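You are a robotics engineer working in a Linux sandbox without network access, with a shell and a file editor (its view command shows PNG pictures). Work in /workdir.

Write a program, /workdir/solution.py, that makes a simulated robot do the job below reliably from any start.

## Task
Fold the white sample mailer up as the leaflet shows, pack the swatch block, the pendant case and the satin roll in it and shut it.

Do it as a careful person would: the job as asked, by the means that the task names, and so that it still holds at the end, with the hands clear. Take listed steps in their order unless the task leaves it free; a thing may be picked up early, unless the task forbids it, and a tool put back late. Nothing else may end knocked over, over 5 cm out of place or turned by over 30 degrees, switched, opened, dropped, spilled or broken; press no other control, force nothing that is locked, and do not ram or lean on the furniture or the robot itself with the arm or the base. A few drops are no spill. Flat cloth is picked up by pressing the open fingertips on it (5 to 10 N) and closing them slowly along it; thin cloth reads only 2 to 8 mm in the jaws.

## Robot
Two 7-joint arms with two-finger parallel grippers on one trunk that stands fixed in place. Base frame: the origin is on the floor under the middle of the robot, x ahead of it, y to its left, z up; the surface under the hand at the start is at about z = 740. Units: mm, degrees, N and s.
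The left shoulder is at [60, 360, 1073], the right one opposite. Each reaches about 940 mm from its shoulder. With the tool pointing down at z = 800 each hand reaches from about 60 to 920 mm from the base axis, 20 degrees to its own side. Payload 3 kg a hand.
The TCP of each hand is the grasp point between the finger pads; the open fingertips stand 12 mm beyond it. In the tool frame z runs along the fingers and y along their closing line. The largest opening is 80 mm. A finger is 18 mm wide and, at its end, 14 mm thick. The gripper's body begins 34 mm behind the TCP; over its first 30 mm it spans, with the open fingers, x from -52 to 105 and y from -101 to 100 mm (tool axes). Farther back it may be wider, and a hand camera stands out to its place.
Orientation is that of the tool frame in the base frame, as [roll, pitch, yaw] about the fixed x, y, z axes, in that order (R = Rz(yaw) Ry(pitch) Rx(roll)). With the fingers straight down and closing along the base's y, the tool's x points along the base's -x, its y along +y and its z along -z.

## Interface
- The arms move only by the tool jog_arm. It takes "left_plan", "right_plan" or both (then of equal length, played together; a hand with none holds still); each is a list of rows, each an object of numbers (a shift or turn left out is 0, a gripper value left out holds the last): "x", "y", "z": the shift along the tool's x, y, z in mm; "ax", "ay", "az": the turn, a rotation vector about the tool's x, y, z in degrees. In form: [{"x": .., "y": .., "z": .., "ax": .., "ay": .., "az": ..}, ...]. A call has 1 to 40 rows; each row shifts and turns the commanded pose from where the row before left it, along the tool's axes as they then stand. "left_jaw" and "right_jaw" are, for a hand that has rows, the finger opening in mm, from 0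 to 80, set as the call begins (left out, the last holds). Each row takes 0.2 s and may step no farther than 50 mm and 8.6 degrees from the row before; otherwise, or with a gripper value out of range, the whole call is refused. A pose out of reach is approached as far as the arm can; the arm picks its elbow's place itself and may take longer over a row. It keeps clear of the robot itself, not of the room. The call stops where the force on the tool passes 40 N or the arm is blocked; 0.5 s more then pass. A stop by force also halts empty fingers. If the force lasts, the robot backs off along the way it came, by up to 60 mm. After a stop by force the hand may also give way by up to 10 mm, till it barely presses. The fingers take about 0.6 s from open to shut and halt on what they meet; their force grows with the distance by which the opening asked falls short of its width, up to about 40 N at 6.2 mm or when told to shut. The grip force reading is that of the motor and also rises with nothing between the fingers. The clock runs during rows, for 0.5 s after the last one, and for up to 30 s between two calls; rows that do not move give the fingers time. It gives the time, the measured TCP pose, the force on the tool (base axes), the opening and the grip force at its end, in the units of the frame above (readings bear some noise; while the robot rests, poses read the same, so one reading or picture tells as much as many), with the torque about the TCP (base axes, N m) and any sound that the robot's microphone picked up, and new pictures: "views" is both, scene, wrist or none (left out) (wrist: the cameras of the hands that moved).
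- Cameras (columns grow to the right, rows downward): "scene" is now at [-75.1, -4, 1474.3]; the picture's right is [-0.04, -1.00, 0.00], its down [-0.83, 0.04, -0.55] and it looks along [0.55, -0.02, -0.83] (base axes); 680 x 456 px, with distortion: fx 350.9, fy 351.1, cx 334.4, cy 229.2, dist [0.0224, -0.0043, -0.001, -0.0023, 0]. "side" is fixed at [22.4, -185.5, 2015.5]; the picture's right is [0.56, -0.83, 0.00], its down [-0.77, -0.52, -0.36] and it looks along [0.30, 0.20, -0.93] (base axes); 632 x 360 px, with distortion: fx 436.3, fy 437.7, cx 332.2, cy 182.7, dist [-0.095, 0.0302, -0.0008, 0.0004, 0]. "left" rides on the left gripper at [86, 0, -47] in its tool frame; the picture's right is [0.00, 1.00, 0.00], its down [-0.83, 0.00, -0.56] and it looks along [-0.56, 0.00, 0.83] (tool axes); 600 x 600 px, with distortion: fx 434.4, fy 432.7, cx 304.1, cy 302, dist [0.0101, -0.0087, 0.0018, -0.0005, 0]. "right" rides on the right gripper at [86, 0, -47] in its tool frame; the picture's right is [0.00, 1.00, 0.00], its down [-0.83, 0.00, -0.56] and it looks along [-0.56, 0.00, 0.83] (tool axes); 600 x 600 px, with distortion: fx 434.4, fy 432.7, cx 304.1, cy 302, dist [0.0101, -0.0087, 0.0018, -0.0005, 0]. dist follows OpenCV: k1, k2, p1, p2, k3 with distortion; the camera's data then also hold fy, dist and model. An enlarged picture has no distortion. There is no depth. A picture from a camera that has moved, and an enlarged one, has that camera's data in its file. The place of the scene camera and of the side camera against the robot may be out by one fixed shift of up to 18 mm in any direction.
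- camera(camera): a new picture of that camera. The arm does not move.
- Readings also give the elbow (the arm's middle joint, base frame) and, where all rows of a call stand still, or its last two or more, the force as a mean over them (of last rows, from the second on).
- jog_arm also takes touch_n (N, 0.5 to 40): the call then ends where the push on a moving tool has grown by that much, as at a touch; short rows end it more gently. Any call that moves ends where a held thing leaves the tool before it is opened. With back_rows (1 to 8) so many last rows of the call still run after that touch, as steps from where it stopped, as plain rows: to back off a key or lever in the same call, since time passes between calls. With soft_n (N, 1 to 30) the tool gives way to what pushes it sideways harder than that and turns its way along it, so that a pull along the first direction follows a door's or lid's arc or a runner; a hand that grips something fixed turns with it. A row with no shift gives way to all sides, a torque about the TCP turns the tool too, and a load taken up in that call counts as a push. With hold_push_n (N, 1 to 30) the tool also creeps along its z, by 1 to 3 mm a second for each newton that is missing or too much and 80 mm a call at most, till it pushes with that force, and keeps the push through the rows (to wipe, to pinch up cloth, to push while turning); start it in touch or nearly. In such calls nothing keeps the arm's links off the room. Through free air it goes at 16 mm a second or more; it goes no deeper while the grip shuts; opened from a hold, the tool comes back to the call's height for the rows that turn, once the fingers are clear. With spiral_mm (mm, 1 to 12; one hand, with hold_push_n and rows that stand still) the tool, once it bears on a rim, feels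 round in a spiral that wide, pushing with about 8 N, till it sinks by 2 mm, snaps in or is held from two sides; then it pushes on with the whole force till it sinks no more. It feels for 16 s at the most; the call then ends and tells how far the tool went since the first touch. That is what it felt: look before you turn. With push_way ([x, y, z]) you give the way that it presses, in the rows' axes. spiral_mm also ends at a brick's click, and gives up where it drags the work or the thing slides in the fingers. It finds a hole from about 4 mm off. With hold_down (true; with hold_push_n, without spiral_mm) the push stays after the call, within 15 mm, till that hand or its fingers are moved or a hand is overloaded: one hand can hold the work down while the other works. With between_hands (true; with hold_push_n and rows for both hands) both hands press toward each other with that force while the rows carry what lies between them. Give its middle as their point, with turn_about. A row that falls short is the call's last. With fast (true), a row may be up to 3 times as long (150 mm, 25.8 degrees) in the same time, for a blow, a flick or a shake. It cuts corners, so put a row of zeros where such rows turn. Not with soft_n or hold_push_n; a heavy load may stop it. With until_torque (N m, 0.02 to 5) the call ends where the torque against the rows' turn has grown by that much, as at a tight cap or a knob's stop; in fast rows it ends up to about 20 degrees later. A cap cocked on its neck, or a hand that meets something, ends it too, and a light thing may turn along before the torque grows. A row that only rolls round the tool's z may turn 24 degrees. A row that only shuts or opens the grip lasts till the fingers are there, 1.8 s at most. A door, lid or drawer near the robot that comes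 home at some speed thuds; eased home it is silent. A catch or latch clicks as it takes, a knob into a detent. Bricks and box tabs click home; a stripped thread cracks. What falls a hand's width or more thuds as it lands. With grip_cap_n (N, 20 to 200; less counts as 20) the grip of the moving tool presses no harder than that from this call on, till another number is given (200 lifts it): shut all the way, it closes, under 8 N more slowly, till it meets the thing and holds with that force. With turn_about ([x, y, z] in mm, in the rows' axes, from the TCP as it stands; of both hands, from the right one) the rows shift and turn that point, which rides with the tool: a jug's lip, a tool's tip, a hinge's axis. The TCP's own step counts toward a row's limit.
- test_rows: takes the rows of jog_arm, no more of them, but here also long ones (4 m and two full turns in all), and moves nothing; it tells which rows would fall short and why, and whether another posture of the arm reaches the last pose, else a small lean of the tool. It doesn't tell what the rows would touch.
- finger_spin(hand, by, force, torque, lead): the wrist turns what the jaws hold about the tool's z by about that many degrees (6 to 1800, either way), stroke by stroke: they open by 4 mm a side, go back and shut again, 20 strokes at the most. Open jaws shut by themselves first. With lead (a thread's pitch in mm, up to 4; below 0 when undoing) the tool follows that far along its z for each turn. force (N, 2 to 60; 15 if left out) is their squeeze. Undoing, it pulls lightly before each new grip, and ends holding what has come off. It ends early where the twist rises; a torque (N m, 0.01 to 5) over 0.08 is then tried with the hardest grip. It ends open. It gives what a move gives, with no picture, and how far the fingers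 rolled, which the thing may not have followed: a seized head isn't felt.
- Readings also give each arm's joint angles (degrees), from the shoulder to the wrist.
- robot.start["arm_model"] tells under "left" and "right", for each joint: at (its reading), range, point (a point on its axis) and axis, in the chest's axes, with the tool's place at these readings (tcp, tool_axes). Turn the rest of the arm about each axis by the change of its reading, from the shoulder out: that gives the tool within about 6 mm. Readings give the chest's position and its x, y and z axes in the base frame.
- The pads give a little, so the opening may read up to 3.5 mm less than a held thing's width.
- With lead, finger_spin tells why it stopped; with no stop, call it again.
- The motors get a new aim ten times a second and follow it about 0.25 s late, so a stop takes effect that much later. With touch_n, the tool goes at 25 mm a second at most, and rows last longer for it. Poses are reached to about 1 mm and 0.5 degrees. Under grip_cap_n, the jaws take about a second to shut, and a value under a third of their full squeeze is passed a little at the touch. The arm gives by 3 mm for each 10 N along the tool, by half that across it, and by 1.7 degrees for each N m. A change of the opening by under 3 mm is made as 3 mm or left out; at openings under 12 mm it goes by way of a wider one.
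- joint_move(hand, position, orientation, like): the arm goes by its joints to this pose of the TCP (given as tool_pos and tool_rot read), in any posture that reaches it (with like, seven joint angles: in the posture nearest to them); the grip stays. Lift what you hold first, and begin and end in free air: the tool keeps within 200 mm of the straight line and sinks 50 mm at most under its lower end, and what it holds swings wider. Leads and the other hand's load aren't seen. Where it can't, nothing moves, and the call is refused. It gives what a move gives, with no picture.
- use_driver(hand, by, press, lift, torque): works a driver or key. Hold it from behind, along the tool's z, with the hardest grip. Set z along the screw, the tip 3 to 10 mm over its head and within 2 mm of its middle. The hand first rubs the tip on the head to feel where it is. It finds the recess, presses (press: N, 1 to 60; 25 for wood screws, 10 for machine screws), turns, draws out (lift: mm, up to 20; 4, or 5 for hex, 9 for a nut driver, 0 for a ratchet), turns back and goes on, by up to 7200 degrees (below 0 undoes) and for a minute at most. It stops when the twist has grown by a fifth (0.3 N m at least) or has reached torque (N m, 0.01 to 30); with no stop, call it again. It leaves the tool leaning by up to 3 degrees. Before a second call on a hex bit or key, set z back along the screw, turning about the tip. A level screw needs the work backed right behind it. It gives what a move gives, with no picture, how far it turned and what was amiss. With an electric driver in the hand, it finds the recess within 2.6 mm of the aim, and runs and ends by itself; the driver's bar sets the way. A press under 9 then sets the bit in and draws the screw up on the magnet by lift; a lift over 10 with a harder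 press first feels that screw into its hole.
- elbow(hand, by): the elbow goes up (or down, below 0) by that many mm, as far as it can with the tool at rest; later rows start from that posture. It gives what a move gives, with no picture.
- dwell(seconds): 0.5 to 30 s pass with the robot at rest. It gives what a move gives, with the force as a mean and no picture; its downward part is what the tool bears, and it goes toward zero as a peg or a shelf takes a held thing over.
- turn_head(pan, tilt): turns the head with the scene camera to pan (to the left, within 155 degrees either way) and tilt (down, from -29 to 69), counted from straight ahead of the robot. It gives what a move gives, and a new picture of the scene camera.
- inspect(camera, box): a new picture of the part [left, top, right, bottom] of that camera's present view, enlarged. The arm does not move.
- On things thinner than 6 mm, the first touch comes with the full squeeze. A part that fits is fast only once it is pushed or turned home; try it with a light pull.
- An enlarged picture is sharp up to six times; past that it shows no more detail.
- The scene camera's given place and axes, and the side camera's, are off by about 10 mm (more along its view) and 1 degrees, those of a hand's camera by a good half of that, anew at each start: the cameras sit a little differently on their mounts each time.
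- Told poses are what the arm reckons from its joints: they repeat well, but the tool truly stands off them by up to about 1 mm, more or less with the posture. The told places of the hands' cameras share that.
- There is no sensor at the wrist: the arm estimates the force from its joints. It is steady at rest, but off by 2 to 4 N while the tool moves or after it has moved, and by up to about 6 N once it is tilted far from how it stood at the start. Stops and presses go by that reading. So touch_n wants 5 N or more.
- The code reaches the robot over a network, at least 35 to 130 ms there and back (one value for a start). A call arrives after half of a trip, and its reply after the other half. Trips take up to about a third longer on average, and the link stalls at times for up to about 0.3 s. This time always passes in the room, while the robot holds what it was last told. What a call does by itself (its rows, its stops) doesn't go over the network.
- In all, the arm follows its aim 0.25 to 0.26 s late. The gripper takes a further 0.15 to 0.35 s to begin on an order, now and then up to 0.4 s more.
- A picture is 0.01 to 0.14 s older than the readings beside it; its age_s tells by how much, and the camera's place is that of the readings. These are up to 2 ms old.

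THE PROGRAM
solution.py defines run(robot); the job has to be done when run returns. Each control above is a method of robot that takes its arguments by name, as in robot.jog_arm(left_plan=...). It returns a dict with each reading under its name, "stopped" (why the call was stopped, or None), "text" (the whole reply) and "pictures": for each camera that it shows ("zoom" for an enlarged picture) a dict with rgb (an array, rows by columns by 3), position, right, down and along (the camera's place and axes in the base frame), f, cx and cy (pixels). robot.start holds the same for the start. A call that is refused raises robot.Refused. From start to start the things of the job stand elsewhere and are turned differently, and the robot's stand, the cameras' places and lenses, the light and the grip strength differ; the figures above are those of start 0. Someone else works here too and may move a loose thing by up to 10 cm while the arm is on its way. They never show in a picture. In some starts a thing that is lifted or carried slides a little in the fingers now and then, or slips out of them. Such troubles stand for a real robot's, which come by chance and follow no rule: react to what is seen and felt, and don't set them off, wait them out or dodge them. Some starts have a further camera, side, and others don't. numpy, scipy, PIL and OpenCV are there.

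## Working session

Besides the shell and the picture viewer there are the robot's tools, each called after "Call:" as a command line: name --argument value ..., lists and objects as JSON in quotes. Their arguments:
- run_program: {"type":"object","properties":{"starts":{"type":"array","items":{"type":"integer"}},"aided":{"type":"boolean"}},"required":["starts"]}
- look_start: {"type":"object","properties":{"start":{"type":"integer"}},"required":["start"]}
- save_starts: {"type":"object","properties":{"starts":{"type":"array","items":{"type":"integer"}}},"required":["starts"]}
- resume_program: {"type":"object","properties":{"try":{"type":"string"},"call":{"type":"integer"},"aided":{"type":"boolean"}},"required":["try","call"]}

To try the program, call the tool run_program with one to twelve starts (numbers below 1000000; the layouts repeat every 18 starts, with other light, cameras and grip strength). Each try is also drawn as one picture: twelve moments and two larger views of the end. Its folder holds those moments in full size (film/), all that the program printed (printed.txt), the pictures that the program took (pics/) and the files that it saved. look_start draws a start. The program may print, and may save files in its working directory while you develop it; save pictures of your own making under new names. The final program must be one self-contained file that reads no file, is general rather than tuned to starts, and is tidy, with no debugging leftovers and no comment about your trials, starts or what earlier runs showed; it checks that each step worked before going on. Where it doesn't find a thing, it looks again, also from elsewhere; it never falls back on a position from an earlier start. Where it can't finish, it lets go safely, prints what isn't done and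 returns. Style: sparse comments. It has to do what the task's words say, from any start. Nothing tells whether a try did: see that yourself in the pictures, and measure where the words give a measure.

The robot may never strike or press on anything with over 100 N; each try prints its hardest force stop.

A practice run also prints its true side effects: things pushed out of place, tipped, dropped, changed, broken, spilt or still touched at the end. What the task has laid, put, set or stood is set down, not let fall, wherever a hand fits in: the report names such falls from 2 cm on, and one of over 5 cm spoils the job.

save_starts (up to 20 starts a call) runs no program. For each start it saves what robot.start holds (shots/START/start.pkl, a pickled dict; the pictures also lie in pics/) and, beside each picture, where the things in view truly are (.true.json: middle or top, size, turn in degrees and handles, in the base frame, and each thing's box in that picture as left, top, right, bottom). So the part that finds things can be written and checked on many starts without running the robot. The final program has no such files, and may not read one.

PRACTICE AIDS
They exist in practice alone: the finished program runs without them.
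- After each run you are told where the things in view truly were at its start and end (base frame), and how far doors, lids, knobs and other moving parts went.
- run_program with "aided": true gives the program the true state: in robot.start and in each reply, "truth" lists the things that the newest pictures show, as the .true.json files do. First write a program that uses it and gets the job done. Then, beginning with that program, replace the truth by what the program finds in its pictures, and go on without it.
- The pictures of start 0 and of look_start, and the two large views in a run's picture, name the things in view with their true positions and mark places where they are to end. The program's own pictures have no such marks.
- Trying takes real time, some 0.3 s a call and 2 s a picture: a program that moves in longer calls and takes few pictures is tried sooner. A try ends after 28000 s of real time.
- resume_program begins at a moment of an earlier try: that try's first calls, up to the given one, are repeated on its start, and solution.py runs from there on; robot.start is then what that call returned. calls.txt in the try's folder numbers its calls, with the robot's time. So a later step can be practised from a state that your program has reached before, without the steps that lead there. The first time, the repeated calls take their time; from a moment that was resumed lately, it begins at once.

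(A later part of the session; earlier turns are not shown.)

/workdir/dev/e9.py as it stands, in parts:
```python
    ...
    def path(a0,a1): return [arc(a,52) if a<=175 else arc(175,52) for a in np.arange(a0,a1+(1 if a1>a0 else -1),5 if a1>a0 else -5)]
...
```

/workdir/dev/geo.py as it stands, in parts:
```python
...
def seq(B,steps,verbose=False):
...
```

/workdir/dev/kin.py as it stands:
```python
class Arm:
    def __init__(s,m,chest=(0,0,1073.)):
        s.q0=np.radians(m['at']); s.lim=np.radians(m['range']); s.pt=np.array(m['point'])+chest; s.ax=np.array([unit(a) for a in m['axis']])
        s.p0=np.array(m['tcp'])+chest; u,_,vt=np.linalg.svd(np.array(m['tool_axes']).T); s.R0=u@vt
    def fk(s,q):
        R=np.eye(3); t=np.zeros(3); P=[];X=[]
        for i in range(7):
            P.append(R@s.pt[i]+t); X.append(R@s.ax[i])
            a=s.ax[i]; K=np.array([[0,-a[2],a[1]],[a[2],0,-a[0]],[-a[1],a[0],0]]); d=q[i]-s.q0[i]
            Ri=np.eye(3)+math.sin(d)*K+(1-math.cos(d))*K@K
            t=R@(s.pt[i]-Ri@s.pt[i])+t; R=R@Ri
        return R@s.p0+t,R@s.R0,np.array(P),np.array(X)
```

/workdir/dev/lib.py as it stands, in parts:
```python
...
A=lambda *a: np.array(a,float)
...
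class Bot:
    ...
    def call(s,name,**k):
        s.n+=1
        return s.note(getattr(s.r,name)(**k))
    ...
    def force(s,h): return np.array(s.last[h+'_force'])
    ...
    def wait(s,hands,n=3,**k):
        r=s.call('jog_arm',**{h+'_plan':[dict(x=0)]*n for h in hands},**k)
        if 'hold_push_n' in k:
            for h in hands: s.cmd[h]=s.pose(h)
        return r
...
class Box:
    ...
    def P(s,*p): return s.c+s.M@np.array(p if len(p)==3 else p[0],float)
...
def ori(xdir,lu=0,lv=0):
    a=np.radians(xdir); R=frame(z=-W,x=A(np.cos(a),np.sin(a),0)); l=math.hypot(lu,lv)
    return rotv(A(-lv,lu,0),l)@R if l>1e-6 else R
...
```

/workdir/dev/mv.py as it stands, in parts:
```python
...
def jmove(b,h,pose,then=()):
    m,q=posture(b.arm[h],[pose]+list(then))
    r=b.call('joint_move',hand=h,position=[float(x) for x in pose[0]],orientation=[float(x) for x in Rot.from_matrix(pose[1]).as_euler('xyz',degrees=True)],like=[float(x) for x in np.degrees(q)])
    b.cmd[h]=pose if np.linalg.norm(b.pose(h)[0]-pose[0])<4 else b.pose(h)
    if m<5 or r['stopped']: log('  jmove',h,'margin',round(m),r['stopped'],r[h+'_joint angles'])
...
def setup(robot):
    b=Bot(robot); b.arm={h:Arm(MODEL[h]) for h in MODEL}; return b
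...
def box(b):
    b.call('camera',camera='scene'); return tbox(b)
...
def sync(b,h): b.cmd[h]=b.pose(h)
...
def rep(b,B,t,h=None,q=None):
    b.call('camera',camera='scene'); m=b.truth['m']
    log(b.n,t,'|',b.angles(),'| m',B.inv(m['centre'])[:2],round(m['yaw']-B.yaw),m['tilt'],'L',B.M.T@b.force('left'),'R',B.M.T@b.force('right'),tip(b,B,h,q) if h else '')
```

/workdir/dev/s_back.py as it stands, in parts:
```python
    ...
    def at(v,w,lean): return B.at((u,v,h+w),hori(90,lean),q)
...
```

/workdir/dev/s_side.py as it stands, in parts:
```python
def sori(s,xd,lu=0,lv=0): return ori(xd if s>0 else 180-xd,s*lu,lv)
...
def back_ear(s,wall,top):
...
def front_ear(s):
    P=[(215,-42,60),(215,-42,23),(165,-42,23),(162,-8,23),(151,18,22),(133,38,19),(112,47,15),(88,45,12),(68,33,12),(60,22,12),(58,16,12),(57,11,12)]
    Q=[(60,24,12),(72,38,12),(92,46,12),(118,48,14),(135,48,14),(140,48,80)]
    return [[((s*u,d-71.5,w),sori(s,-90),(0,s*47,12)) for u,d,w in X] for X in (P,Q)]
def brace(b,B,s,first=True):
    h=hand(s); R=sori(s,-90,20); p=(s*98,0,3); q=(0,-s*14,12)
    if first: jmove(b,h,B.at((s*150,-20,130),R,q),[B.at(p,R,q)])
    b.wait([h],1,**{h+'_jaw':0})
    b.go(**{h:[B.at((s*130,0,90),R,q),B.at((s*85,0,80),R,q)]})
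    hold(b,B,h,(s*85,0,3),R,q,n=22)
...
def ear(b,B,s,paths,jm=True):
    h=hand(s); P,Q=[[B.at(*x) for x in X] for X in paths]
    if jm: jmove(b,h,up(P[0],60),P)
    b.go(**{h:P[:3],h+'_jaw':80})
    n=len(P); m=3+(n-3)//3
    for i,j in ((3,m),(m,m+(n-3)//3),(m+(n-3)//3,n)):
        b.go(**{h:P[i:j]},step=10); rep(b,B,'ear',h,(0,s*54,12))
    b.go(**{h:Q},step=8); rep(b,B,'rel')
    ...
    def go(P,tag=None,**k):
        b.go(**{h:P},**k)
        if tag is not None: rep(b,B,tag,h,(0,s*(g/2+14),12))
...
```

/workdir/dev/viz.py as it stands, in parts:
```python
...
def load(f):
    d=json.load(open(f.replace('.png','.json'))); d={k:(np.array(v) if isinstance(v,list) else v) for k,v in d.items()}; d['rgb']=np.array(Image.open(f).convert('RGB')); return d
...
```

```bash
cd /workdir/dev; cat s_front.py s_back.py s_side.py; cat e19.py; cat mk.sh; cat geo.py; cat t7.py
```

```text
def cs(a): return np.cos(np.radians(a)),np.sin(np.radians(a))
def front(b,B):
    RL=hori(-90,-35); pt=(-6,0,12); u=40; q=(0,-14,12)
    hp=(-25,15,3)
    jmove(b,'left',B.at(A(*hp)+A(0,0,200),RL,pt),[B.at(hp,RL,pt)])
    hold(b,B,'left',hp,RL,pt,n=25)
    R=ori(0,0,1)
    jmove(b,'right',B.at((u+60,-150,150),R,q),[B.at((u,-130,0),R,q),B.at((u,-30,10),R,q)])
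    b.go(right=B.at((u,-130,30),R,q),right_jaw=0)
    h=touch(b,B,'right',(u,-117,3),R,q)-3
    b.go(right=[B.at((u,-117,h+7),R,q),B.at((u,-129,h+7),R,q),B.at((u,-129,h+.4),R,q)]); f0=b.force('right')
    h+=.4
    b.go(right=B.at((u,-120,h),R,q),step=3)
    n=-(B.M.T@(b.force('right')-f0))[1]; r0=48.5-np.clip((13-n)*.35,-1,3)
    b.go(right=B.at((u,-71.5-r0,h),R,q),step=3)
    def arc(a,r,lv=0): return B.at((u,-71.5-r*cs(a)[0],h+r*cs(a)[1]),ori(0,min(12,max(0,a-45)*.3),lv),q)
    b.go(right=[arc(a,r0,1) for a in np.arange(4,46,4)]); rep(b,B,45,'right',q)
    b.go(right=[arc(a,47-(a-50)*.1,-(a-45)*.25) for a in np.arange(50,91,8)]+[arc(a,43.5,-12) for a in np.arange(98,131,8)])
    unhold(b,'left'); b.go(left=B.at((-100,150,200),RL,pt),step=45)
    b.go(right=B.at((u,-39,10),ori(0,12,-8),q),touch_n=14,step=2); rep(b,B,'end','right',q)
    p=tip(b,B,'right',q); a0=np.degrees(np.arctan2(p[2]-h,-71.5-p[1]))
    b.go(right=[arc(a,43.5,-10) for a in np.arange(a0-4,66,-6)]+[arc(66,80,-10)]); rep(b,B,'rel')
def carry(b,B,T,u=30,wide=False):
    R=ori(0,0,-6)
    jmove(b,'right',B.at((u,-80,110),R),[T.at((u,-80,45),R)])
    b.go(right=B.at((u,-80,90),R),right_jaw=50)
    b.go(right=B.at((u,-77,44),R))
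    b.wait(['right'],1,right_jaw=0,grip_cap_n=20); b.wait(['right'],4); rep(b,B,'grip'); log('gap',b.last['right_finger_gap'],b.last['right_grasp_force'])
    c=B.P(u,-77,0); d=T.P(u,-77,0); path=[]; c1=A(c[0]+10,max(c[1]+70,d[1]+60),c[2]) if wide else c; K=Box((0,0),B.yaw); K.c=c1; path=[K.at((0,0,45.5),R)]; c=c1
    for t in np.linspace(0,1,13):
        K=Box((0,0),B.yaw+(T.yaw-B.yaw)*t); K.c=c+(d-c)*t
        path.append(K.at((0,0,45.5),R))
    b.go(right=path+[T.at((u,-77,44),R)],turn=3,step=15)
    b.wait(['right'],4,right_jaw=30); b.go(right=T.at((u,-80,100),R)); rep(b,T,'moved')
def back(b,B):
    RH=hori(-90,25); hp=(-20,-44,3); k=(6,0,12)
    jmove(b,'right',B.at(A(*hp)+A(0,0,120),RH,(0,0,12)),[B.at(hp,RH,(0,0,12))])
    b.go(right=[B.at((-20,-25,80),RH,k),B.at((-20,-32,20),RH,k)],right_jaw=0)
    hold(b,B,'right',hp,RH,(6,0,12),n=22)
    q=(0,-14,12); R=ori(180,0,-1); u=0; h=0
    def pol(th,r,lean,off=0): return B.at((u,71.5+r*cs(th)[0]-off*cs(lean)[1],h+r*cs(th)[1]-off*cs(lean)[0]),hori(90,lean),(-9,0,12))
    jmove(b,'left',B.at((u,318,150),R,q),[B.at((u,318,0),R,q),pol(70,120,50),pol(88,43,42),pol(138,43,10)])
    b.go(left=B.at((u,300,30),R,q),left_jaw=0)
    h=touch(b,B,'left',(u,300,3),R,q)-3; log('table',h)
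    b.go(left=[B.at((u,300,h+7),R,q),B.at((u,316,h+7),R,q),B.at((u,316,h+.4),R,q)]); h+=.4
    b.go(left=B.at((u,307.5,h),R,q),step=3)
    b.go(left=[B.at((u,71.5+(236-a*.16)*cs(a)[0],h+(236-a*.16)*cs(a)[1]),R,q) for a in np.arange(2,31,2)])
    b.go(left=[B.at((u,71.5+(239-a*.26)*cs(a)[0],h+(239-a*.26)*cs(a)[1]),R,q) for a in np.arange(28,9,-3)])
    b.go(left=B.at((u,314,h+40),R,q),step=3); rep(b,B,'off','left',q)
    q=(-9,0,12)
    b.go(left=[B.at((u,330,45),R,(0,-14,12)),B.at((u,335,40),hori(90,18),q),B.at((u,325,8),hori(90,18),q)])
    b.go(left=pol(6,236,18,17),step=8)
    for a0,a1 in ((8,16),(18,30)):
        b.go(left=[pol(a,236-a*.12,min(58,18+(a-6)*2),17) for a in np.arange(a0,a1+1,2)])
    def at(v,w,lean): return B.at((u,v,h+w),hori(90,lean),q)
    b.go(left=[pol(*x) for x in ((40,213,66),(50,211,70),(60,208,74),(71,205,76))],step=12); rep(b,B,71,'left',q)
    b.go(left=[pol(*x) for x in ((70,165,76),(69,120,64),(70,80,55))],step=10); rep(b,B,70,'left',q)
    b.go(left=[at(106,74,40),at(113,68,25),at(112,45,25)],step=10); rep(b,B,'hop','left',q)
    b.go(left=[at(108,31,25),at(95,35,34)]+[pol(*x) for x in ((68,42,37),(80,42,39),(95,42,36),(110,42,30),(118,41.5,25),(124,39.5,22))],step=8); rep(b,B,124,'left',q)
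    b.go(left=[pol(a,40,22-(a-124)*.4) for a in np.arange(126,150,2)],touch_n=10); rep(b,B,'end','left',q)
    p=tip(b,B,'left',q); a0=np.degrees(np.arctan2(p[2]-h,p[1]-71.5))
    b.go(left=[pol(a,41,min(42,14+(140-a)*.6)) for a in np.arange(a0-4,68,-4)]+[B.at((u,150,50),hori(90,42),q),B.at((u,220,150),hori(90,20),q)]); rep(b,B,'rel')
    unhold(b,'right',14); b.go(right=[B.at((-20,-32,20),RH,k),B.at((-20,-25,80),RH,k),B.at((-20,-60,120),RH,k)]); rep(b,B,'free','left',q)
def sori(s,xd,lu=0,lv=0): return ori(xd if s>0 else 180-xd,s*lu,lv)
def hand(s): return 'right' if s>0 else 'left'
def ear_pt(s,k,wall,a,d,h,off=0):
    c,n=cs(a); cb,sb=cs(wall); t=d*n-off*c
    return (s*(104.7+d*c+off*n),k*(71.5+h*cb-t*sb),1.5+h*sb+t*cb)
def back_ear(s,wall,top):
    q=(0,s*54,12); e=(-9,s*54,12)
    p=A(*ear_pt(s,1,wall,0,56,30,16))
    P=[(p+A(s*55,0,40),sori(s,0,25),q),(p+A(s*55,0,0),sori(s,0,25),q),(p,sori(s,0,25),q)]
    for a in range(0,91,15):
        l=np.interp(a,(0,45,90),(25,18,12)); P.append((ear_pt(s,1,wall,a,56,30,2),sori(s,-a,l*cs(a)[0]+a/18,-l*cs(a)[1]),q))
    arc=lambda a: (ear_pt(s,1,wall,a,50,30,1.5),sori(s,-90,5,-np.interp(a,(90,150),(12,18))),e)
    P+=[arc(a) for a in np.linspace(100,top,8)]
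    return P,[arc(a) for a in np.linspace(top-8,80,12)]+[arc(62),(A(*arc(62)[0])+A(s*15,0,55),)+arc(62)[1:]]
def front_ear(s):
    P=[(215,-42,60),(215,-42,23),(165,-42,23),(162,-8,23),(151,18,22),(133,38,19),(112,47,15),(88,45,12),(68,33,12),(60,22,12),(58,16,12),(57,11,12)]
    Q=[(60,24,12),(72,38,12),(92,46,12),(118,48,14),(135,48,14),(140,48,80)]
    return [[((s*u,d-71.5,w),sori(s,-90),(0,s*47,12)) for u,d,w in X] for X in (P,Q)]
def brace(b,B,s,first=True):
    h=hand(s); R=sori(s,-90,20); p=(s*98,0,3); q=(0,-s*14,12)
    if first: jmove(b,h,B.at((s*150,-20,130),R,q),[B.at(p,R,q)])
    b.wait([h],1,**{h+'_jaw':0})
    b.go(**{h:[B.at((s*130,0,90),R,q),B.at((s*85,0,80),R,q)]})
    hold(b,B,h,(s*85,0,3),R,q,n=22)
def away(b,B,s):
    h=hand(s); unhold(b,h,14); p,R=b.cmd[h]; c=B.inv(p)
    b.go(**{h:[(B.P(c[0]+s*25,c[1],70),R),(B.P(s*200,0,110),R)]})
def ear(b,B,s,paths,jm=True):
    h=hand(s); P,Q=[[B.at(*x) for x in X] for X in paths]
    if jm: jmove(b,h,up(P[0],60),P)
    b.go(**{h:P[:3],h+'_jaw':80})
    n=len(P); m=3+(n-3)//3
    for i,j in ((3,m),(m,m+(n-3)//3),(m+(n-3)//3,n)):
        b.go(**{h:P[i:j]},step=10); rep(b,B,'ear',h,(0,s*54,12))
    b.go(**{h:Q},step=8); rep(b,B,'rel')
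def erect(b,B,s,k,stay=False):
    h=hand(s); b.wait([h],1,**{h+'_jaw':0})
    R=sori(s,-90,14,-14 if k>0 else 0); q=(k*6,0,12)
    arc=lambda a,r: B.at((s*110,k*(71.5+r*cs(a)[0]),1.5+r*cs(a)[1]),R,q)
    b.go(**{h:[B.at((s*135,0,90),R,q),arc(100,88),arc(100,68)]})
    b.go(**{h:[arc(a,66) for a in range(104,137,4)]},touch_n=10); rep(b,B,'up',h,q)
    if stay:
        b.wait([h],5,hold_push_n=20,hold_down=True,push_way=way(b,h,B.M@(-W-.33*B.M.T@unit((b.cmd[h][0]-A(60,-s*360,0))*A(1,1,0))))); rep(b,B,'stay',h,q)
        return
    b.go(**{h:[arc(a,66+(136-a)*.1) for a in range(133,111,-3)]+[arc(112,90),B.at((s*160,0,100),R,q)]}); rep(b,B,'rel')
def roll(b,B,s,brace_off=False):
    h=hand(s); g=56; v=0
    def out(u,w,l=-1,g=g): return B.at((s*u,v,w+z),sori(s,-90,l),(0,s*(g/2+14),12))
    def inn(u,w,l,g): return B.at((s*u,v,w+z),sori(s,-90,l),(0,s*g/2,12))
    def go(P,tag=None,**k):
        b.go(**{h:P},**k)
        if tag is not None: rep(b,B,tag,h,(0,s*(g/2+14),12))
    z=0
    go([out(200,90),out(230,30)],**{h+'_jaw':g})
    z=touch(b,B,h,(s*228,v,0),sori(s,-90,-1),(0,s*(g/2+14),12)); log('table',z)
    go([out(228,7),out(226,7),out(226,.4)]); go(out(216,.4),'pre',step=3)
    arc=lambda a,r,l=-1: out(108+r*cs(a)[0],.4+r*cs(a)[1],l)
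    go([out(*x) for x in ((215.3,3),(214.2,8),(212,16),(208,27),(203,38))],'lift')
    go([out(*x) for x in ((206,33),(209,28),(212,23),(215,19),(218,16),(221,14),(226,13),(226,.6))],'low')
    go([out(217,.6)]+[arc(a,r) for a,r in ((3,107.5),(8,106),(15,104),(22,102.5),(30,101.5),(38,101))],38)
    go([arc(a,101) for a in range(44,77,8)],76)
    go([arc(a,101,(a-76)*.3) for a in range(82,101,6)],100)
    top=lambda a,r,l: out(108+r*cs(a)[0],54.5+r*cs(a)[1],l)
    go([top(a,50,8) for a in range(118,151,8)],150)
    go([top(a,50,10) for a in range(158,183,8)],182)
    if brace_off: away(b,B,-s)
    go([inn(74,43,10,g)],'h6',step=5)
    for g,u,w,l in ((44,75,41,8),(35,79,35,5),(26,85,29,2),(18,91.5,25.5,0),(10,99.5,24,0)):
        go([inn(u,w,l,g)]*2,g,**{h+'_jaw':g},grip_cap_n=20); log('gap',b.last[h+'_finger_gap'],b.last[h+'_grasp_force'])
    b.call('camera',camera=h)
    b.wait([h],4,**{h+'_jaw':40}); lift(b,h,60); rep(b,B,'done')
def run(robot):
    b=setup(robot); B=box(b); roll(b,B,1,True)
#!/bin/bash
cd /workdir/dev; cat lib.py kin.py model.py mv.py "$@" | sed 's/^def run(robot)/def main(robot)/' > ../solution.py
cat >> ../solution.py <<'F'
def run(robot):
    try: main(robot)
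    except Halt: pass
F
python3 -m py_compile ../solution.py
# local clearance + IK model (development only)
import pickle, cv2, sys
src=open('/workdir/dev/lib.py').read().replace("LOG=open('log.txt','w')","LOG=sys.stdout")
exec(src); exec(open('/workdir/dev/kin.py').read())
M0=pickle.load(open('/workdir/shots/0/start.pkl','rb'))['arm_model']
ARM={h:Arm(M0[h]) for h in M0}
def ik(h,p,R,q=None,it=60,pull=.15):
    a=ARM[h]; q=(a.q0.copy() if q is None else q.copy())
    for k in range(it):
        pp,RR,P,X=a.fk(q)
        e=np.r_[(p-pp)/300,Rot.from_matrix(R@RR.T).as_rotvec()]
        J=np.vstack([np.cross(X,pp-P).T/300,X.T]); Ji=J.T@np.linalg.inv(J@J.T+1e-4*np.eye(6))
        d=Ji@e
        if k<it-6:
            mid=a.lim.mean(1); half=(a.lim[:,1]-a.lim[:,0])/2
            g=-((q-mid)/half)**7*2; g[2]-=q[2]*.5
            d+=(np.eye(7)-Ji@J)@g*pull
        n=np.abs(d).max()
        q=np.clip(q+d*min(1,.35/max(n,1e-9)),a.lim[:,0],a.lim[:,1])
        if n<1e-4: break
    pp,RR,_,_=a.fk(q)
    return q,np.linalg.norm(p-pp)+5*np.degrees(Rot.from_matrix(R@RR.T).magnitude())
def ikbest(h,p,R):
    best=None
    for j7 in (-170,-45,80):
        q=ARM[h].q0.copy(); q[6]=np.radians(j7); q,e=ik(h,p,R,q)
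        m=margin(h,q)
        if best is None or (e>1,-m)<(best[1]>1,-best[2]): best=(q,e,m)
    return best
def margin(h,q): l=ARM[h].lim; return np.degrees(min((q-l[:,0]).min(),(l[:,1]-q).min()))
def caps(h,q):
    p,R,P,X=ARM[h].fk(q); w=P[5]; e=P[3]; f=X[4]*np.sign(X[4]@(w-e)); y=X[5]*(-1 if h=='left' else 1)
    return [(P[0],P[2],65),(P[2],e,65),(w-f*384,w-f*220,62),(w-f*200+y*60,w+y*82,42),(w+y*40,w+y*82,50),(w,p-R[:,2]*207,48),(p-R[:,2]*150,p-R[:,2]*245,45)]
def cap_pts(c,n=8):
    return np.vstack([np.linspace(a,b,n) for a,b,r in c]),np.concatenate([[r]*n for a,b,r in c])
def armarm(ql,qr):
    a,ra=cap_pts(caps('left',ql)); b,rb=cap_pts(caps('right',qr))
    return (np.linalg.norm(a[:,None]-b[None],axis=2)-ra[:,None]-rb[None]).min()
def hand_boxes(g):
    B=[('body',(-20,20),(-101,101),(-60,-34)),('body',(-28,28),(-101,101),(-110,-60)),('cam',(74,109),(-17,17),(-83,-46)),('stalk',(28,80),(-10,10),(-90,-66)),('bbox',(-52,-28),(-20,20),(-82,-43)),('wrist',(-40,40),(-40,40),(-250,-108))]
    for s in (1,-1):
        B+=[('tip',(-9,9),tuple(sorted((s*g/2,s*(g/2+14)))),(-6,12)),('fing',(-10,10),tuple(sorted((s*(g/2+2),s*(g/2+19)))),(-15,-6)),('fing',(-10,10),tuple(sorted((s*(g/2+2),s*(g/2+25)))),(-35,-15))]
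    return [(n,A(*[np.mean(r) for r in (x,y,z)]),A(*[(r[1]-r[0])/2 for r in (x,y,z)])) for n,x,y,z in B]
CORN=np.array([[i,j,k] for i in(-1,1) for j in(-1,1) for k in(-1,1)],float)
def sdf(P,c,h):
    d=np.abs(P-c)-h; return np.linalg.norm(np.maximum(d,0),axis=1)+np.minimum(d.max(1),0)
def hand_pts(g):
    out=[]
    for n,c,h in hand_boxes(g):
        ax=[np.linspace(-k,k,max(2,int(2*k/12)+1)) for k in h]
        G=np.stack(np.meshgrid(*ax),-1).reshape(-1,3); out.append(c+G[(np.abs(np.abs(G)-h)<1e-6).any(1)])
    return np.vstack(out)
def hand_vs(pose,g,P,skip=()):
    p,R=pose; Q=(P-p)@R
    return min((sdf(Q,c,h).min(),n) for n,c,h in hand_boxes(g) if n not in skip)
def hand_table(pose,g,z=740,skip=('tip',)):
    p,R=pose
    return min((((c+CORN*h)@R.T+p)[:,2].min()-z,n) for n,c,h in hand_boxes(g) if n not in skip)
def hand_hand(a,ga,b,gb): return hand_vs(a,ga,hand_pts(gb)@b[1].T+b[0])
# panels: name -> parent, hinge point, axis, polygon (flat coordinates)
def mir(P,su=1,sv=1): return [(u*su,v*sv) for u,v in P]
EAR=[(104.7,73.6),(167,73.7),(171.3,78),(171.3,106),(146,118.5),(104.7,122)]
WING=[(97.3,257),(140.5,241.5),(140.5,185.5),(133,168),(125,153),(118,141),(111,133),(103,128),(97.3,127)]
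def rc(u0,u1,v0,v1): return [(u0,v0),(u1,v0),(u1,v1),(u0,v1)]
PAN={'base':(None,None,None,rc(-108,108,-71.5,71.5)),'F':('base',(0,-71.5),-U,rc(-104.7,104.7,-123.5,-71.5)),'B':('base',(0,71.5),U,rc(-104.7,104.7,71.5,124.3)),
 'lid':('B',(0,124.3),U,rc(-97.3,97.3,124.3,263.5)),'tuck':('lid',(0,263.5),U,rc(-92,92,263.5,310))}
for c,s in (('R',1),('L',-1)):
    PAN.update({c+'fe':('F',(s*104.7,0),-s*V,mir(EAR,s,-1)),c+'be':('B',(s*104.7,0),-s*V,mir(EAR,s)),c+'w':('lid',(s*97.3,0),-s*V,mir(WING,s)),
     c+'o':('base',(s*108,0),-s*V,mir(rc(108,161,-72.7,72.7),s)),c+'t':(c+'o',(s*161,0),-s*V,mir(rc(161,168,-70,70),s)),c+'i':(c+'t',(s*168,0),-s*V,mir([(168,-69),(218,-66),(218,66),(168,69)],s))})
def xf(n,ang):
    par,h,ax,_=PAN[n]
    if par is None: return np.eye(3),np.zeros(3)
    R0,t0=xf(par,ang); R=rotv(ax,ang.get(n,0)); h=A(*h,1.5)
    return R0@R,R0@(h-R@h)+t0
def mp(n,ang,u,v,w=1.5): R,t=xf(n,ang); return R@A(u,v,w)+t
def _samp(poly,s=5):
    P=np.array(poly,float); out=[np.linspace(a,b,int(np.linalg.norm(b-a)/s)+2) for a,b in zip(P,np.roll(P,-1,0))]
    G=np.stack(np.meshgrid(np.arange(P[:,0].min(),P[:,0].max(),9),np.arange(P[:,1].min(),P[:,1].max(),9)),-1).reshape(-1,2)
    G=G[[cv2.pointPolygonTest(P.astype(np.float32),tuple(map(float,g)),False)>0 for g in G]]
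    Q=np.vstack(out+[G]); return np.c_[Q,np.full(len(Q),1.5)]
SAMP={n:_samp(PAN[n][3]) for n in PAN}
def card_pts(B,ang):
    o={}
    for n in PAN:
        R,t=xf(n,ang); o[n]=(SAMP[n]@R.T+t)@B.M.T+B.c
    return o
def hand_card(pose,g,C,skip=('tip',)):
    d,n=min((hand_vs(pose,g,P,skip),n) for n,P in C.items()); return d[0]-1.5,d[1]+'/'+n
def arm_card(h,q,C):
    a,r=cap_pts(caps(h,q)); P=np.vstack(list(C.values()))[::3]
    return (np.linalg.norm(a[:,None]-P[None],axis=2)-r[:,None]).min()
PLACES=[(330,180),(430,200),(545,290),(510,260),(420,290)]
def check(tag,yaw,ang,L=None,Rr=None,places=PLACES):
    # L,Rr: (point,R,toolpoint,gap) in box frame
    s=tag+' '; B=Box((400,200),yaw); C=card_pts(B,ang); H={h:x for h,x in (('left',L),('right',Rr)) if x}
    for h,x in H.items():
        P=B.at(*x[:3]); s+='| %s tab %.0f %s card %.0f %s '%(h[0],*hand_table(P,x[3]),*hand_card(P,x[3],C))
    if len(H)==2: s+='| hh %.0f %s '%hand_hand(B.at(*L[:3]),L[3],B.at(*Rr[:3]),Rr[3])
    for c in places:
        B=Box(c,yaw); Q={h:ikbest(h,*B.at(*x[:3])) for h,x in H.items()}
        s+='\n    '+str(c)+' '.join(f" {h[0]} {np.degrees(q).round().astype(int)} {'OUT %.0f'%e if e>1 else ''} card {arm_card(h,q,card_pts(B,ang)):.0f}" for h,(q,e,m) in Q.items())
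        if len(H)==2: s+=' aa %.0f'%armarm(Q['left'][0],Q['right'][0])
    print(s)
LAY=[(375,82,-62),(381,93,-75),(439,222,-123),(355,95,-101),(510,163,-108),(424,171,-112),(379,141,-79),(420,278,-95),(387,131,-116),(466,50,-101),(397,76,-79),(411,187,-75),(392,53,-113),(392,124,-78),(397,158,-80),(325,29,-87),(457,211,-110),(546,253,-38)]
def seq(B,steps,verbose=False):
    # steps: list of (ang,{hand:(p,R,pt,gap)}); returns worst margins
    res=dict(lim=1e9,aa=1e9,hh=1e9,card=1e9,tab=1e9,arm=1e9); Q={}
    for h in ('left','right'):
        P=[B.at(*s[1][h][:3]) for s in steps if h in s[1]]
        if not P: continue
        best=None
        for j7 in (-170,-45,80):
            q=np.radians([20,10,0,125,0,50,j7]); qs=[]; m=1e9
            for p in P:
                q,e=ik(h,*p,q,it=40); qs.append(q); m=min(m,margin(h,q)-e)
            if best is None or m>best[0]: best=(m,qs)
        Q[h]=iter(best[1]); res['lim']=min(res['lim'],best[0]); res['lim'+h[0]]=best[0]
    for ang,H in steps:
        C=card_pts(B,ang); q={h:next(Q[h]) for h in H}; o=''
        for h,x in H.items():
            P=B.at(*x[:3]); t=hand_table(P,x[3]); c=hand_card(P,x[3],C); ac=arm_card(h,q[h],C)
            res['tab']=min(res['tab'],t[0]); res['card']=min(res['card'],c[0]); res['arm']=min(res['arm'],ac)
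            o+=f' {h[0]} {np.degrees(q[h]).round().astype(int)} tab {t[0]:.0f} {t[1]} card {c[0]:.0f} {c[1]} arm {ac:.0f}|'
        if len(H)==2:
            hh=hand_hand(B.at(*H['left'][:3]),H['left'][3],B.at(*H['right'][:3]),H['right'][3]); aa=armarm(q['left'],q['right'])
            res['hh']=min(res['hh'],hh[0]); res['aa']=min(res['aa'],aa); o+=f' hh {hh[0]:.0f} {hh[1]} aa {aa:.0f}'
        if verbose: print('   ',{k:round(v) for k,v in ang.items()},o)
    return ' '.join(f'{k} {v:.0f}' for k,v in res.items() if v<1e8)
def armarm_(a,b):
    return np.linalg.norm(np.linspace(a[0],a[1],12)[:,None]-np.linspace(b[0],b[1],12)[None],axis=2).min()-a[2]-b[2]
_aa=armarm
def hand_arm(h,q,ho,qo):
    p,R,_,_=ARM[h].fk(q); a,r=cap_pts(caps(ho,qo)); Q=(a-p)@R
    return min((sdf(Q,c,hh)-r).min() for n,c,hh in hand_boxes(80) if n!='wrist')
def armarm(ql,qr): return min(_aa(ql,qr),hand_arm('left',ql,'right',qr),hand_arm('right',qr,'left',ql))
exec(open('/workdir/dev/geo.py').read())
cs=lambda a:(np.cos(np.radians(a)),np.sin(np.radians(a)))
exec(open('/workdir/dev/s_side.py').read())
B=Box((430,220),-90)
H=((85,0,3),sori(1,-90,20),(0,-14,12),0)
for wall in (55,70):
  print('left ear',seq(B,[(dict(F=76,B=wall,Lbe=-15),{'right':H,'left':(*x,80)}) for x in sum(back_ear(-1,63,150),[])[:18]],wall==70))
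H=((-110,24,47.5),sori(-1,-90,14,-14),(6,0,12),0)
print('right ear',seq(B,[(dict(F=76,B=90,Lbe=80,Rbe=a),{'left':H,'right':(*x,80)}) for x,a in zip(back_ear(1,90,176)[0],[0,0,0]+list(range(0,91,15))+list(np.linspace(100,176,8)))],True))
```

```bash
cd /workdir/dev; python3 -c "
import json
t=json.load(open('/workdir/shots/3/pics/000_scene.true.json')) if __import__('os').path.exists('/workdir/shots/3/pics/000_scene.true.json') else None
import glob; print(glob.glob('/workdir/shots/3/*'),glob.glob('/workdir/shots/3/pics/*'))
for x in (t if isinstance(t,list) else t.get('things',t)):
    if 'lid' in x['name'] or x['name'].endswith('mailer') or 'tuck' in x['name']: print(x)
"
cat > t8.py <<'F'
exec(open('/workdir/dev/geo.py').read())
cs=lambda a:(np.cos(np.radians(a)),np.sin(np.radians(a)))
exec(open('/workdir/dev/s_side.py').read())
B=Box((430,220),-90)
H=((85,0,3),sori(1,-90,20),(0,-14,12),0)
an=[0,0,0]+list(range(0,91,15))+list(np.linspace(100,172,8))
for wall in (58,):
  print('left ear',seq(B,[(dict(F=76,B=wall,Lbe=a),{'right':H,'left':(*x,80)}) for x,a in zip(back_ear(-1,wall,172)[0],an)],True))
print('left front',seq(B,[(dict(F=76,B=55,Lbe=85,Lfe=a),{'right':H,'left':(*x,80)}) for x,a in zip(front_ear(-1)[0],[0,0,0,20,40,65,85,110,140,155,165,172])],True))
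D=((-95,0,48),ori(180),(0,0,12),40)
print('dbl',seq(B,[(dict(F=90,B=90,lid=-42,Lbe=100,Lfe=100),{'right':H,'left':D})],True))
print('right ear',seq(B,[(dict(F=90,B=90,lid=-42,Lbe=100,Lfe=100,Rbe=a),{'left':D,'right':(*x,80)}) for x,a in zip(back_ear(1,90,176)[0],an)],True))
F
python3 t8.py
```

```text
['/workdir/shots/3/start.pkl', '/workdir/shots/3/pics'] ['/workdir/shots/3/pics/000_scene.png', '/workdir/shots/3/pics/000_left.json', '/workdir/shots/3/pics/000_left.png', '/workdir/shots/3/pics/000_side.true.json', '/workdir/shots/3/pics/000_scene.json', '/workdir/shots/3/pics/000_scene.true.json', '/workdir/shots/3/pics/000_right.true.json', '/workdir/shots/3/pics/000_right.png', '/workdir/shots/3/pics/000_left.true.json', '/workdir/shots/3/pics/000_side.json', '/workdir/shots/3/pics/000_right.json', '/workdir/shots/3/pics/000_side.png']
{'name': 'white sample mailer', 'centre': [355.0, 95.0, 741.0], 'size': [216.0, 143.0, 3.0], 'yaw': -101.0, 'tilt': 0, 'foot_top_z': [740.0, 743.0], 'box': [232, 222, 325, 277]}
{'name': 'mailing box lid', 'centre': [797.0, -336.0, 900.0], 'handles': [[811.0, -203.0, 967.0]], 'moves': 'turns', 'axis': [0.99, -0.11, 0.0], 'pivot': [779.0, -498.0, 822.0], 'now': 25.8, 'shut_open': [0.0, 125.0], 'box': [366, 22, 478, 139]}
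{'name': 'white sample mailer lid', 'centre': [546.0, 58.0, 741.0], 'moves': 'turns', 'axis': [-0.19, -0.98, 0.0], 'pivot': [477.0, 71.0, 741.0], 'now': 0.0, 'shut_open': [90.0, 0.0], 'box': [254, 170, 329, 211]}
{'name': 'white sample mailer left lid wing', 'centre': [572.0, 172.0, 741.0], 'handles': [[591.0, 184.0, 741.0]], 'moves': 'turns', 'axis': [0.98, -0.19, 0.0], 'pivot': [563.0, 153.0, 741.0], 'now': 0.0, 'shut_open': [90.0, 0.0], 'box': [244, 171, 264, 206]}
{'name': 'white sample mailer right lid wing', 'centre': [527.0, -57.0, 741.0], 'handles': [[540.0, -77.0, 741.0]], 'moves': 'turns', 'axis': [-0.98, 0.19, 0.0], 'pivot': [526.0, -37.0, 741.0], 'now': 0.0, 'shut_open': [90.0, 0.0], 'box': [324, 176, 343, 211]}
{'name': 'white sample mailer tuck flap', 'centre': [637.0, 40.0, 741.0], 'handles': [[652.0, 37.0, 741.0]], 'moves': 'turns', 'axis': [-0.19, -0.98, 0.0], 'pivot': [614.0, 44.0, 741.0], 'now': 0.0, 'shut_open': [90.0, 0.0], 'box': [266, 159, 328, 173]}
    {'F': 76, 'B': 58, 'Lbe': 0}  r [ 48  41   8 115  39  10  15] tab 16 body card 4 cam/F arm 94| l [ -10   27   -4  124   40   43 -136] tab 65 cam card 50 bbox/Lw arm 106| hh 214 body aa 243
    {'F': 76, 'B': 58, 'Lbe': 0}  r [ 51  40   5 115  45  12  11] tab 16 body card 4 cam/F arm 94| l [ -13   32    0  122   41   39 -138] tab 25 cam card 43 fing/Li arm 81| hh 213 body aa 227
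    {'F': 76, 'B': 58, 'Lbe': 0}  r [ 54  40   2 114  49  13   9] tab 16 body card 4 cam/F arm 94| l [  -9   31    2  125   44   36 -136] tab 25 cam card 0 bbox/Lw arm 45| hh 159 body aa 182
    {'F': 76, 'B': 58, 'Lbe': 0}  r [ 56  40   1 114  51  14   8] tab 16 body card 4 cam/F arm 94| l [  -9   29    2  127   44   36 -136] tab 32 cam card -3 bbox/Lw arm 50| hh 157 body aa 181
    {'F': 76, 'B': 58, 'Lbe': 15}  r [ 57  40   0 114  52  14   7] tab 16 body card 4 cam/F arm 94| l [  -8   25    1  133   53   29 -130] tab 43 cam card 6 bbox/Lw arm 68| hh 140 body aa 177
    {'F': 76, 'B': 58, 'Lbe': 30}  r [ 57  40  -1 114  53  14   7] tab 16 body card 4 cam/F arm 94| l [  -6   22    0  138   61   23 -123] tab 52 fing card 6 fing/Lbe arm 85| hh 123 body aa 169
    {'F': 76, 'B': 58, 'Lbe': 45}  r [ 57  40  -1 114  53  15   6] tab 16 body card 4 cam/F arm 94| l [  -3   19    0  142   69   17 -114] tab 57 fing card 6 fing/Lbe arm 97| hh 105 body aa 157
    {'F': 76, 'B': 58, 'Lbe': 60}  r [ 57  40  -1 114  53  15   6] tab 16 body card 4 cam/F arm 94| l [   1   17   -1  145   75   12 -103] tab 61 fing card 6 fing/Lbe arm 107| hh 89 body aa 142
    {'F': 76, 'B': 58, 'Lbe': 75}  r [ 57  40  -1 114  53  15   6] tab 16 body card 4 cam/F arm 94| l [  5  16  -2 148  77   8 -87] tab 62 fing card 6 fing/Lbe arm 117| hh 75 body aa 116
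    {'F': 76, 'B': 58, 'Lbe': 90}  r [ 57  40  -1 114  53  15   6] tab 16 body card 4 cam/F arm 94| l [ 11  15  -4 152  74   4 -66] tab 62 fing card 6 fing/Lbe arm 118| hh 59 body aa 90
    {'F': 76, 'B': 58, 'Lbe': 100}  r [ 57  40  -1 114  53  15   6] tab 16 body card 4 cam/F arm 94| l [ 11  16  -2 150  85   3 -75] tab 57 fing card 2 fing/Lbe arm 115| hh 48 body aa 79
    {'F': 76, 'B': 58, 'Lbe': 110}  r [ 57  40  -1 114  53  15   6] tab 16 body card 4 cam/F arm 94| l [ 13  17  -2 149  92   3 -81] tab 55 fing card 4 fing/Lbe arm 117| hh 39 body aa 72
    {'F': 76, 'B': 58, 'Lbe': 121}  r [ 57  40  -1 114  53  15   6] tab 16 body card 4 cam/F arm 94| l [ 15  18  -3 147  99   3 -87] tab 53 fing card 6 fing/Lbe arm 110| hh 31 body aa 67
    {'F': 76, 'B': 58, 'Lbe': 131}  r [ 57  40  -1 114  53  15   6] tab 16 body card 4 cam/F arm 94| l [ 17  19  -4 145 106   3 -92] tab 50 fing card 8 fing/Lbe arm 102| hh 23 body aa 65
    {'F': 76, 'B': 58, 'Lbe': 141}  r [ 57  40  -1 114  53  15   6] tab 16 body card 4 cam/F arm 94| l [ 20  21  -7 143 112   3 -97] tab 46 fing card 9 fing/Lbe arm 95| hh 16 body aa 64
    {'F': 76, 'B': 58, 'Lbe': 151}  r [ 57  40  -1 114  53  15   6] tab 16 body card 4 cam/F arm 94| l [  23   22   -9  141  116    4 -100] tab 42 fing card 11 fing/Lbe arm 88| hh 12 body aa 65
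    {'F': 76, 'B': 58, 'Lbe': 162}  r [ 57  40  -1 114  53  15   6] tab 16 body card 4 cam/F arm 94| l [ 24  24 -10 140 115   4 -99] tab 38 fing card 12 fing/Lbe arm 81| hh 11 body aa 62
    {'F': 76, 'B': 58, 'Lbe': 172}  r [ 57  40  -1 114  53  15   6] tab 16 body card 4 cam/F arm 94| l [ 24  25 -10 138 114   4 -98] tab 33 fing card 13 fing/Lbe arm 73| hh 10 body aa 57
left ear lim 22 aa 57 hh 10 card -3 tab 16 arm 45 liml 22 limr 43
    {'F': 76, 'B': 55, 'Lbe': 85, 'Lfe': 0}  r [ 48  41   8 115  39  10  15] tab 16 body card 4 cam/F arm 94| l [-16  -2 -10 174  -3   6 -23] tab 78 fing card 57 fing/Lfe arm 172| hh 172 body aa 160
    {'F': 76, 'B': 55, 'Lbe': 85, 'Lfe': 0}  r [ 51  40   5 115  45  12  11] tab 16 body card 4 cam/F arm 94| l [-26  10   4 173  13  -3 -34] tab 41 fing card 27 body/Lfe arm 134| hh 167 body aa 135
    {'F': 76, 'B': 55, 'Lbe': 85, 'Lfe': 0}  r [ 54  40   2 114  49  13   9] tab 16 body card 4 cam/F arm 94| l [-21  10  17 174  40  -5 -45] tab 41 fing card 19 body/F arm 111| hh 123 body aa 77
    {'F': 76, 'B': 55, 'Lbe': 85, 'Lfe': 20}  r [ 56  40   1 114  51  14   8] tab 16 body card 4 cam/F arm 94| l [ 11  13 -10 166  57   3 -55] tab 41 fing card -1 fing/Lfe arm 105| hh 106 body aa 75
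    {'F': 76, 'B': 55, 'Lbe': 85, 'Lfe': 40}  r [ 57  40   0 114  52  14   7] tab 16 body card 4 cam/F arm 94| l [ 18  14 -16 163  52   5 -49] tab 40 fing card -5 fing/Lfe arm 99| hh 90 body aa 65
    {'F': 76, 'B': 55, 'Lbe': 85, 'Lfe': 65}  r [ 57  40  -1 114  53  14   7] tab 16 body card 4 cam/F arm 94| l [ 21  16 -16 161  49   6 -43] tab 37 fing card -8 fing/Lfe arm 93| hh 72 body aa 50
    {'F': 76, 'B': 55, 'Lbe': 85, 'Lfe': 85}  r [ 57  40  -1 114  53  15   6] tab 16 body card 4 cam/F arm 94| l [ 23  18 -15 159  48   6 -39] tab 33 fing card -9 fing/Lfe arm 87| hh 51 body aa 32
    {'F': 76, 'B': 55, 'Lbe': 85, 'Lfe': 110}  r [ 57  40  -1 114  53  15   6] tab 16 body card 4 cam/F arm 94| l [ 26  18 -14 159  51   5 -37] tab 30 fing card -9 fing/Lfe arm 82| hh 27 body aa 8
    {'F': 76, 'B': 55, 'Lbe': 85, 'Lfe': 140}  r [ 57  40  -1 114  53  15   6] tab 16 body card 4 cam/F arm 94| l [ 30  18 -13 160  55   5 -37] tab 30 fing card -8 fing/Lfe arm 83| hh 7 body aa -15
    {'F': 76, 'B': 55, 'Lbe': 85, 'Lfe': 155}  r [ 57  40  -1 114  53  15   6] tab 16 body card 4 cam/F arm 94| l [ 33  17 -13 161  60   4 -39] tab 30 fing card -6 fing/Lfe arm 82| hh 2 body aa -26
    {'F': 76, 'B': 55, 'Lbe': 85, 'Lfe': 165}  r [ 57  40  -1 114  53  15   6] tab 16 body card 4 cam/F arm 94| l [ 34  17 -13 161  63   4 -41] tab 30 fing card -2 fing/Lfe arm 80| hh 6 body aa -29
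    {'F': 76, 'B': 55, 'Lbe': 85, 'Lfe': 172}  r [ 57  40  -1 114  53  15   6] tab 16 body card 4 cam/F arm 94| l [ 35  17 -13 162  66   4 -43] tab 30 fing card -0 fing/Lfe arm 79| hh 6 body aa -31
left front lim -26 aa -31 hh 2 card -9 tab 16 arm 79 liml -26 limr 43
    {'F': 90, 'B': 90, 'lid': -42, 'Lbe': 100, 'Lfe': 100}  r [ 48  41   8 115  39  10  15] tab 16 body card 3 cam/F arm 79| l [ 14  10  -6 160   6  10 -87] tab 66 fing card 3 body/lid arm 112| hh 40 bbox aa 18
dbl lim 14 aa 18 hh 40 card 3 tab 16 arm 79 liml 14 limr 43
    {'F': 90, 'B': 90, 'lid': -42, 'Lbe': 100, 'Lfe': 100, 'Rbe': 0}  l [ 14  10  -6 160   6  10 -87] tab 66 fing card 3 body/lid arm 112| r [  32   32    2  116   49   26 -100] tab 78 cam card 50 bbox/Rw arm 120| hh 256 bbox aa 191
    {'F': 90, 'B': 90, 'lid': -42, 'Lbe': 100, 'Lfe': 100, 'Rbe': 0}  l [ 11  10  -3 160   3  10 -86] tab 66 fing card 3 body/lid arm 112| r [  33   37    2  113   54   24 -105] tab 38 cam card 46 fing/Rbe arm 104| hh 256 bbox aa 192
    {'F': 90, 'B': 90, 'lid': -42, 'Lbe': 100, 'Lfe': 100, 'Rbe': 0}  l [ 10  10  -2 160   2  10 -85] tab 66 fing card 3 body/lid arm 112| r [ 38  41   0 107  52  25 -98] tab 38 cam card -2 bbox/Rw arm 53| hh 206 body aa 149
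    {'F': 90, 'B': 90, 'lid': -42, 'Lbe': 100, 'Lfe': 100, 'Rbe': 0}  l [  8  10  -1 160   1  10 -84] tab 66 fing card 3 body/lid arm 112| r [ 39  40   0 109  54  23 -99] tab 38 cam card -3 bbox/Rw arm 54| hh 200 bbox aa 142
    {'F': 90, 'B': 90, 'lid': -42, 'Lbe': 100, 'Lfe': 100, 'Rbe': 15}  l [  8  10  -1 160   1  10 -84] tab 66 fing card 3 body/lid arm 112| r [ 43  37  -1 115  60  15 -89] tab 41 cam card 5 bbox/Rw arm 71| hh 191 bbox aa 121
    {'F': 90, 'B': 90, 'lid': -42, 'Lbe': 100, 'Lfe': 100, 'Rbe': 30}  l [  7  10   0 160   0  10 -83] tab 66 fing card 3 body/lid arm 112| r [ 49  36  -3 119  64   8 -75] tab 43 fing card 7 fing/Rbe arm 85| hh 174 bbox aa 98
    {'F': 90, 'B': 90, 'lid': -42, 'Lbe': 100, 'Lfe': 100, 'Rbe': 45}  l [  7  10   0 160   0  10 -83] tab 66 fing card 3 body/lid arm 112| r [ 56  35  -7 123  60   5 -54] tab 42 fing card 7 fing/Rbe arm 96| hh 156 bbox aa 79
    {'F': 90, 'B': 90, 'lid': -42, 'Lbe': 100, 'Lfe': 100, 'Rbe': 60}  l [  7  10   0 160   0  10 -83] tab 66 fing card 3 body/lid arm 112| r [ 65  35 -14 126  52   4 -27] tab 40 fing card 6 fing/Rbe arm 103| hh 138 bbox aa 73
    {'F': 90, 'B': 90, 'lid': -42, 'Lbe': 100, 'Lfe': 100, 'Rbe': 75}  l [  7  10   0 160   0  10 -83] tab 66 fing card 3 body/lid arm 112| r [ 72  35 -20 128  41   6   1] tab 38 fing card 6 fing/Rbe arm 110| hh 122 bbox aa 79
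    {'F': 90, 'B': 90, 'lid': -42, 'Lbe': 100, 'Lfe': 100, 'Rbe': 90}  l [  7  10   0 160   0  10 -83] tab 66 fing card 3 body/lid arm 112| r [ 75  35 -22 128  31  10  28] tab 37 fing card 5 fing/Rbe arm 104| hh 108 bbox aa 84
    {'F': 90, 'B': 90, 'lid': -42, 'Lbe': 100, 'Lfe': 100, 'Rbe': 100}  l [  7  10   0 160   0  10 -83] tab 66 fing card 3 body/lid arm 112| r [ 73  35 -20 127  22   8  36] tab 35 fing card 5 fing/Rbe arm 98| hh 99 bbox aa 94
    {'F': 90, 'B': 90, 'lid': -42, 'Lbe': 100, 'Lfe': 100, 'Rbe': 110}  l [  7  10   0 160   0  10 -83] tab 66 fing card 3 body/lid arm 112| r [ 72  36 -20 127  16   8  42] tab 35 fing card 5 fing/Rbe arm 97| hh 90 bbox aa 98
    {'F': 90, 'B': 90, 'lid': -42, 'Lbe': 100, 'Lfe': 100, 'Rbe': 121}  l [  7  10   0 160   0  10 -83] tab 66 fing card 3 body/lid arm 112| r [ 72  37 -20 125  12   7  46] tab 34 fing card 5 fing/Rbe arm 95| hh 82 bbox aa 91
    {'F': 90, 'B': 90, 'lid': -42, 'Lbe': 100, 'Lfe': 100, 'Rbe': 131}  l [  7  10   0 160   0  10 -83] tab 66 fing card 3 body/lid arm 112| r [ 72  38 -20 124   9   7  49] tab 34 fing card 4 cam/Rfe arm 95| hh 74 bbox aa 84
    {'F': 90, 'B': 90, 'lid': -42, 'Lbe': 100, 'Lfe': 100, 'Rbe': 141}  l [  7  10   0 160   0  10 -83] tab 66 fing card 3 body/lid arm 112| r [ 72  39 -21 122   7   7  51] tab 33 fing card -0 cam/F arm 95| hh 68 bbox aa 78
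    {'F': 90, 'B': 90, 'lid': -42, 'Lbe': 100, 'Lfe': 100, 'Rbe': 151}  l [  7  10   0 160   0  10 -83] tab 66 fing card 3 body/lid arm 112| r [ 72  40 -21 120   5   8  52] tab 33 fing card -5 cam/F arm 96| hh 63 bbox aa 75
    {'F': 90, 'B': 90, 'lid': -42, 'Lbe': 100, 'Lfe': 100, 'Rbe': 162}  l [  7  10   0 160   0  10 -83] tab 66 fing card 3 body/lid arm 112| r [ 70  40 -20 119   3   8  53] tab 33 fing card -5 cam/F arm 91| hh 59 bbox aa 75
    {'F': 90, 'B': 90, 'lid': -42, 'Lbe': 100, 'Lfe': 100, 'Rbe': 172}  l [  7  10   0 160   0  10 -83] tab 66 fing card 3 body/lid arm 112| r [ 68  41 -19 117   2   9  54] tab 33 fing card 2 fing/Rbe arm 84| hh 57 bbox aa 77
right ear lim 14 aa 73 hh 57 card -5 tab 33 arm 53 liml 14 limr 37
```

```bash
cd /workdir/dev; python3 - <<'F'
s=open('s_side.py').read()
s=s.replace("def front_ear(s):","def front_ear(s,lu=0,lv=0):").replace("sori(s,-90),(0,s*47,12))","sori(s,-90,lu,lv),(0,s*47,12))")
s=s.replace("""    b.go(**{h:[(B.P(c[0]+s*25,c[1],70),R),(B.P(s*200,0,110),R)]})""","""    b.go(**{h:[(B.P(c[0]-s*5,c[1],85),R),(B.P(s*200,0,130),R)]})""")
s+='''def double(b,B,u0=-106,u1=-94):
    h='left'; R=ori(180); q=(0,0,12)
    jmove(b,h,B.at((-170,0,130),R,q),[B.at((u1,0,48),R,q)])
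    b.go(left=[B.at((u0,5,95),R,q),B.at((u0,12,70),R,q)],left_jaw=80); f0=b.force(h)
    b.go(left=B.at((u0,12,52),R,q),touch_n=5,step=2); rep(b,B,'touch',h,q)
    def rows(du,dv,n,**k):
        d=b.cmd[h][1].T@B.M@A(du,dv,0)/n
        b.call('jog_arm',left_plan=[dict(x=float(d[0]),y=float(d[1]))]*n,**k); sync(b,h)
    rows(0,-16,8,hold_push_n=8); rep(b,B,'drag',h,q)
    for g in (73,66,59,52,45,38):
        rows((u1-u0)/6,.5,5,hold_push_n=12,left_jaw=g); rep(b,B,g,h,q)
    b.wait([h],5,hold_push_n=22,hold_down=True); rep(b,B,'hold',h,q)
'''
open('s_side.py','w').write(s)
F
cat > e20.py <<'F'
def run(robot):
    b=setup(robot); B=box(b)
    brace(b,B,1)
    ear(b,B,-1,back_ear(-1,58,172))
    ear(b,B,-1,front_ear(-1,8,10),jm=False)
    double(b,B)
F
./mk.sh s_front.py s_back.py s_side.py e20.py
```

```text
(no output)
```

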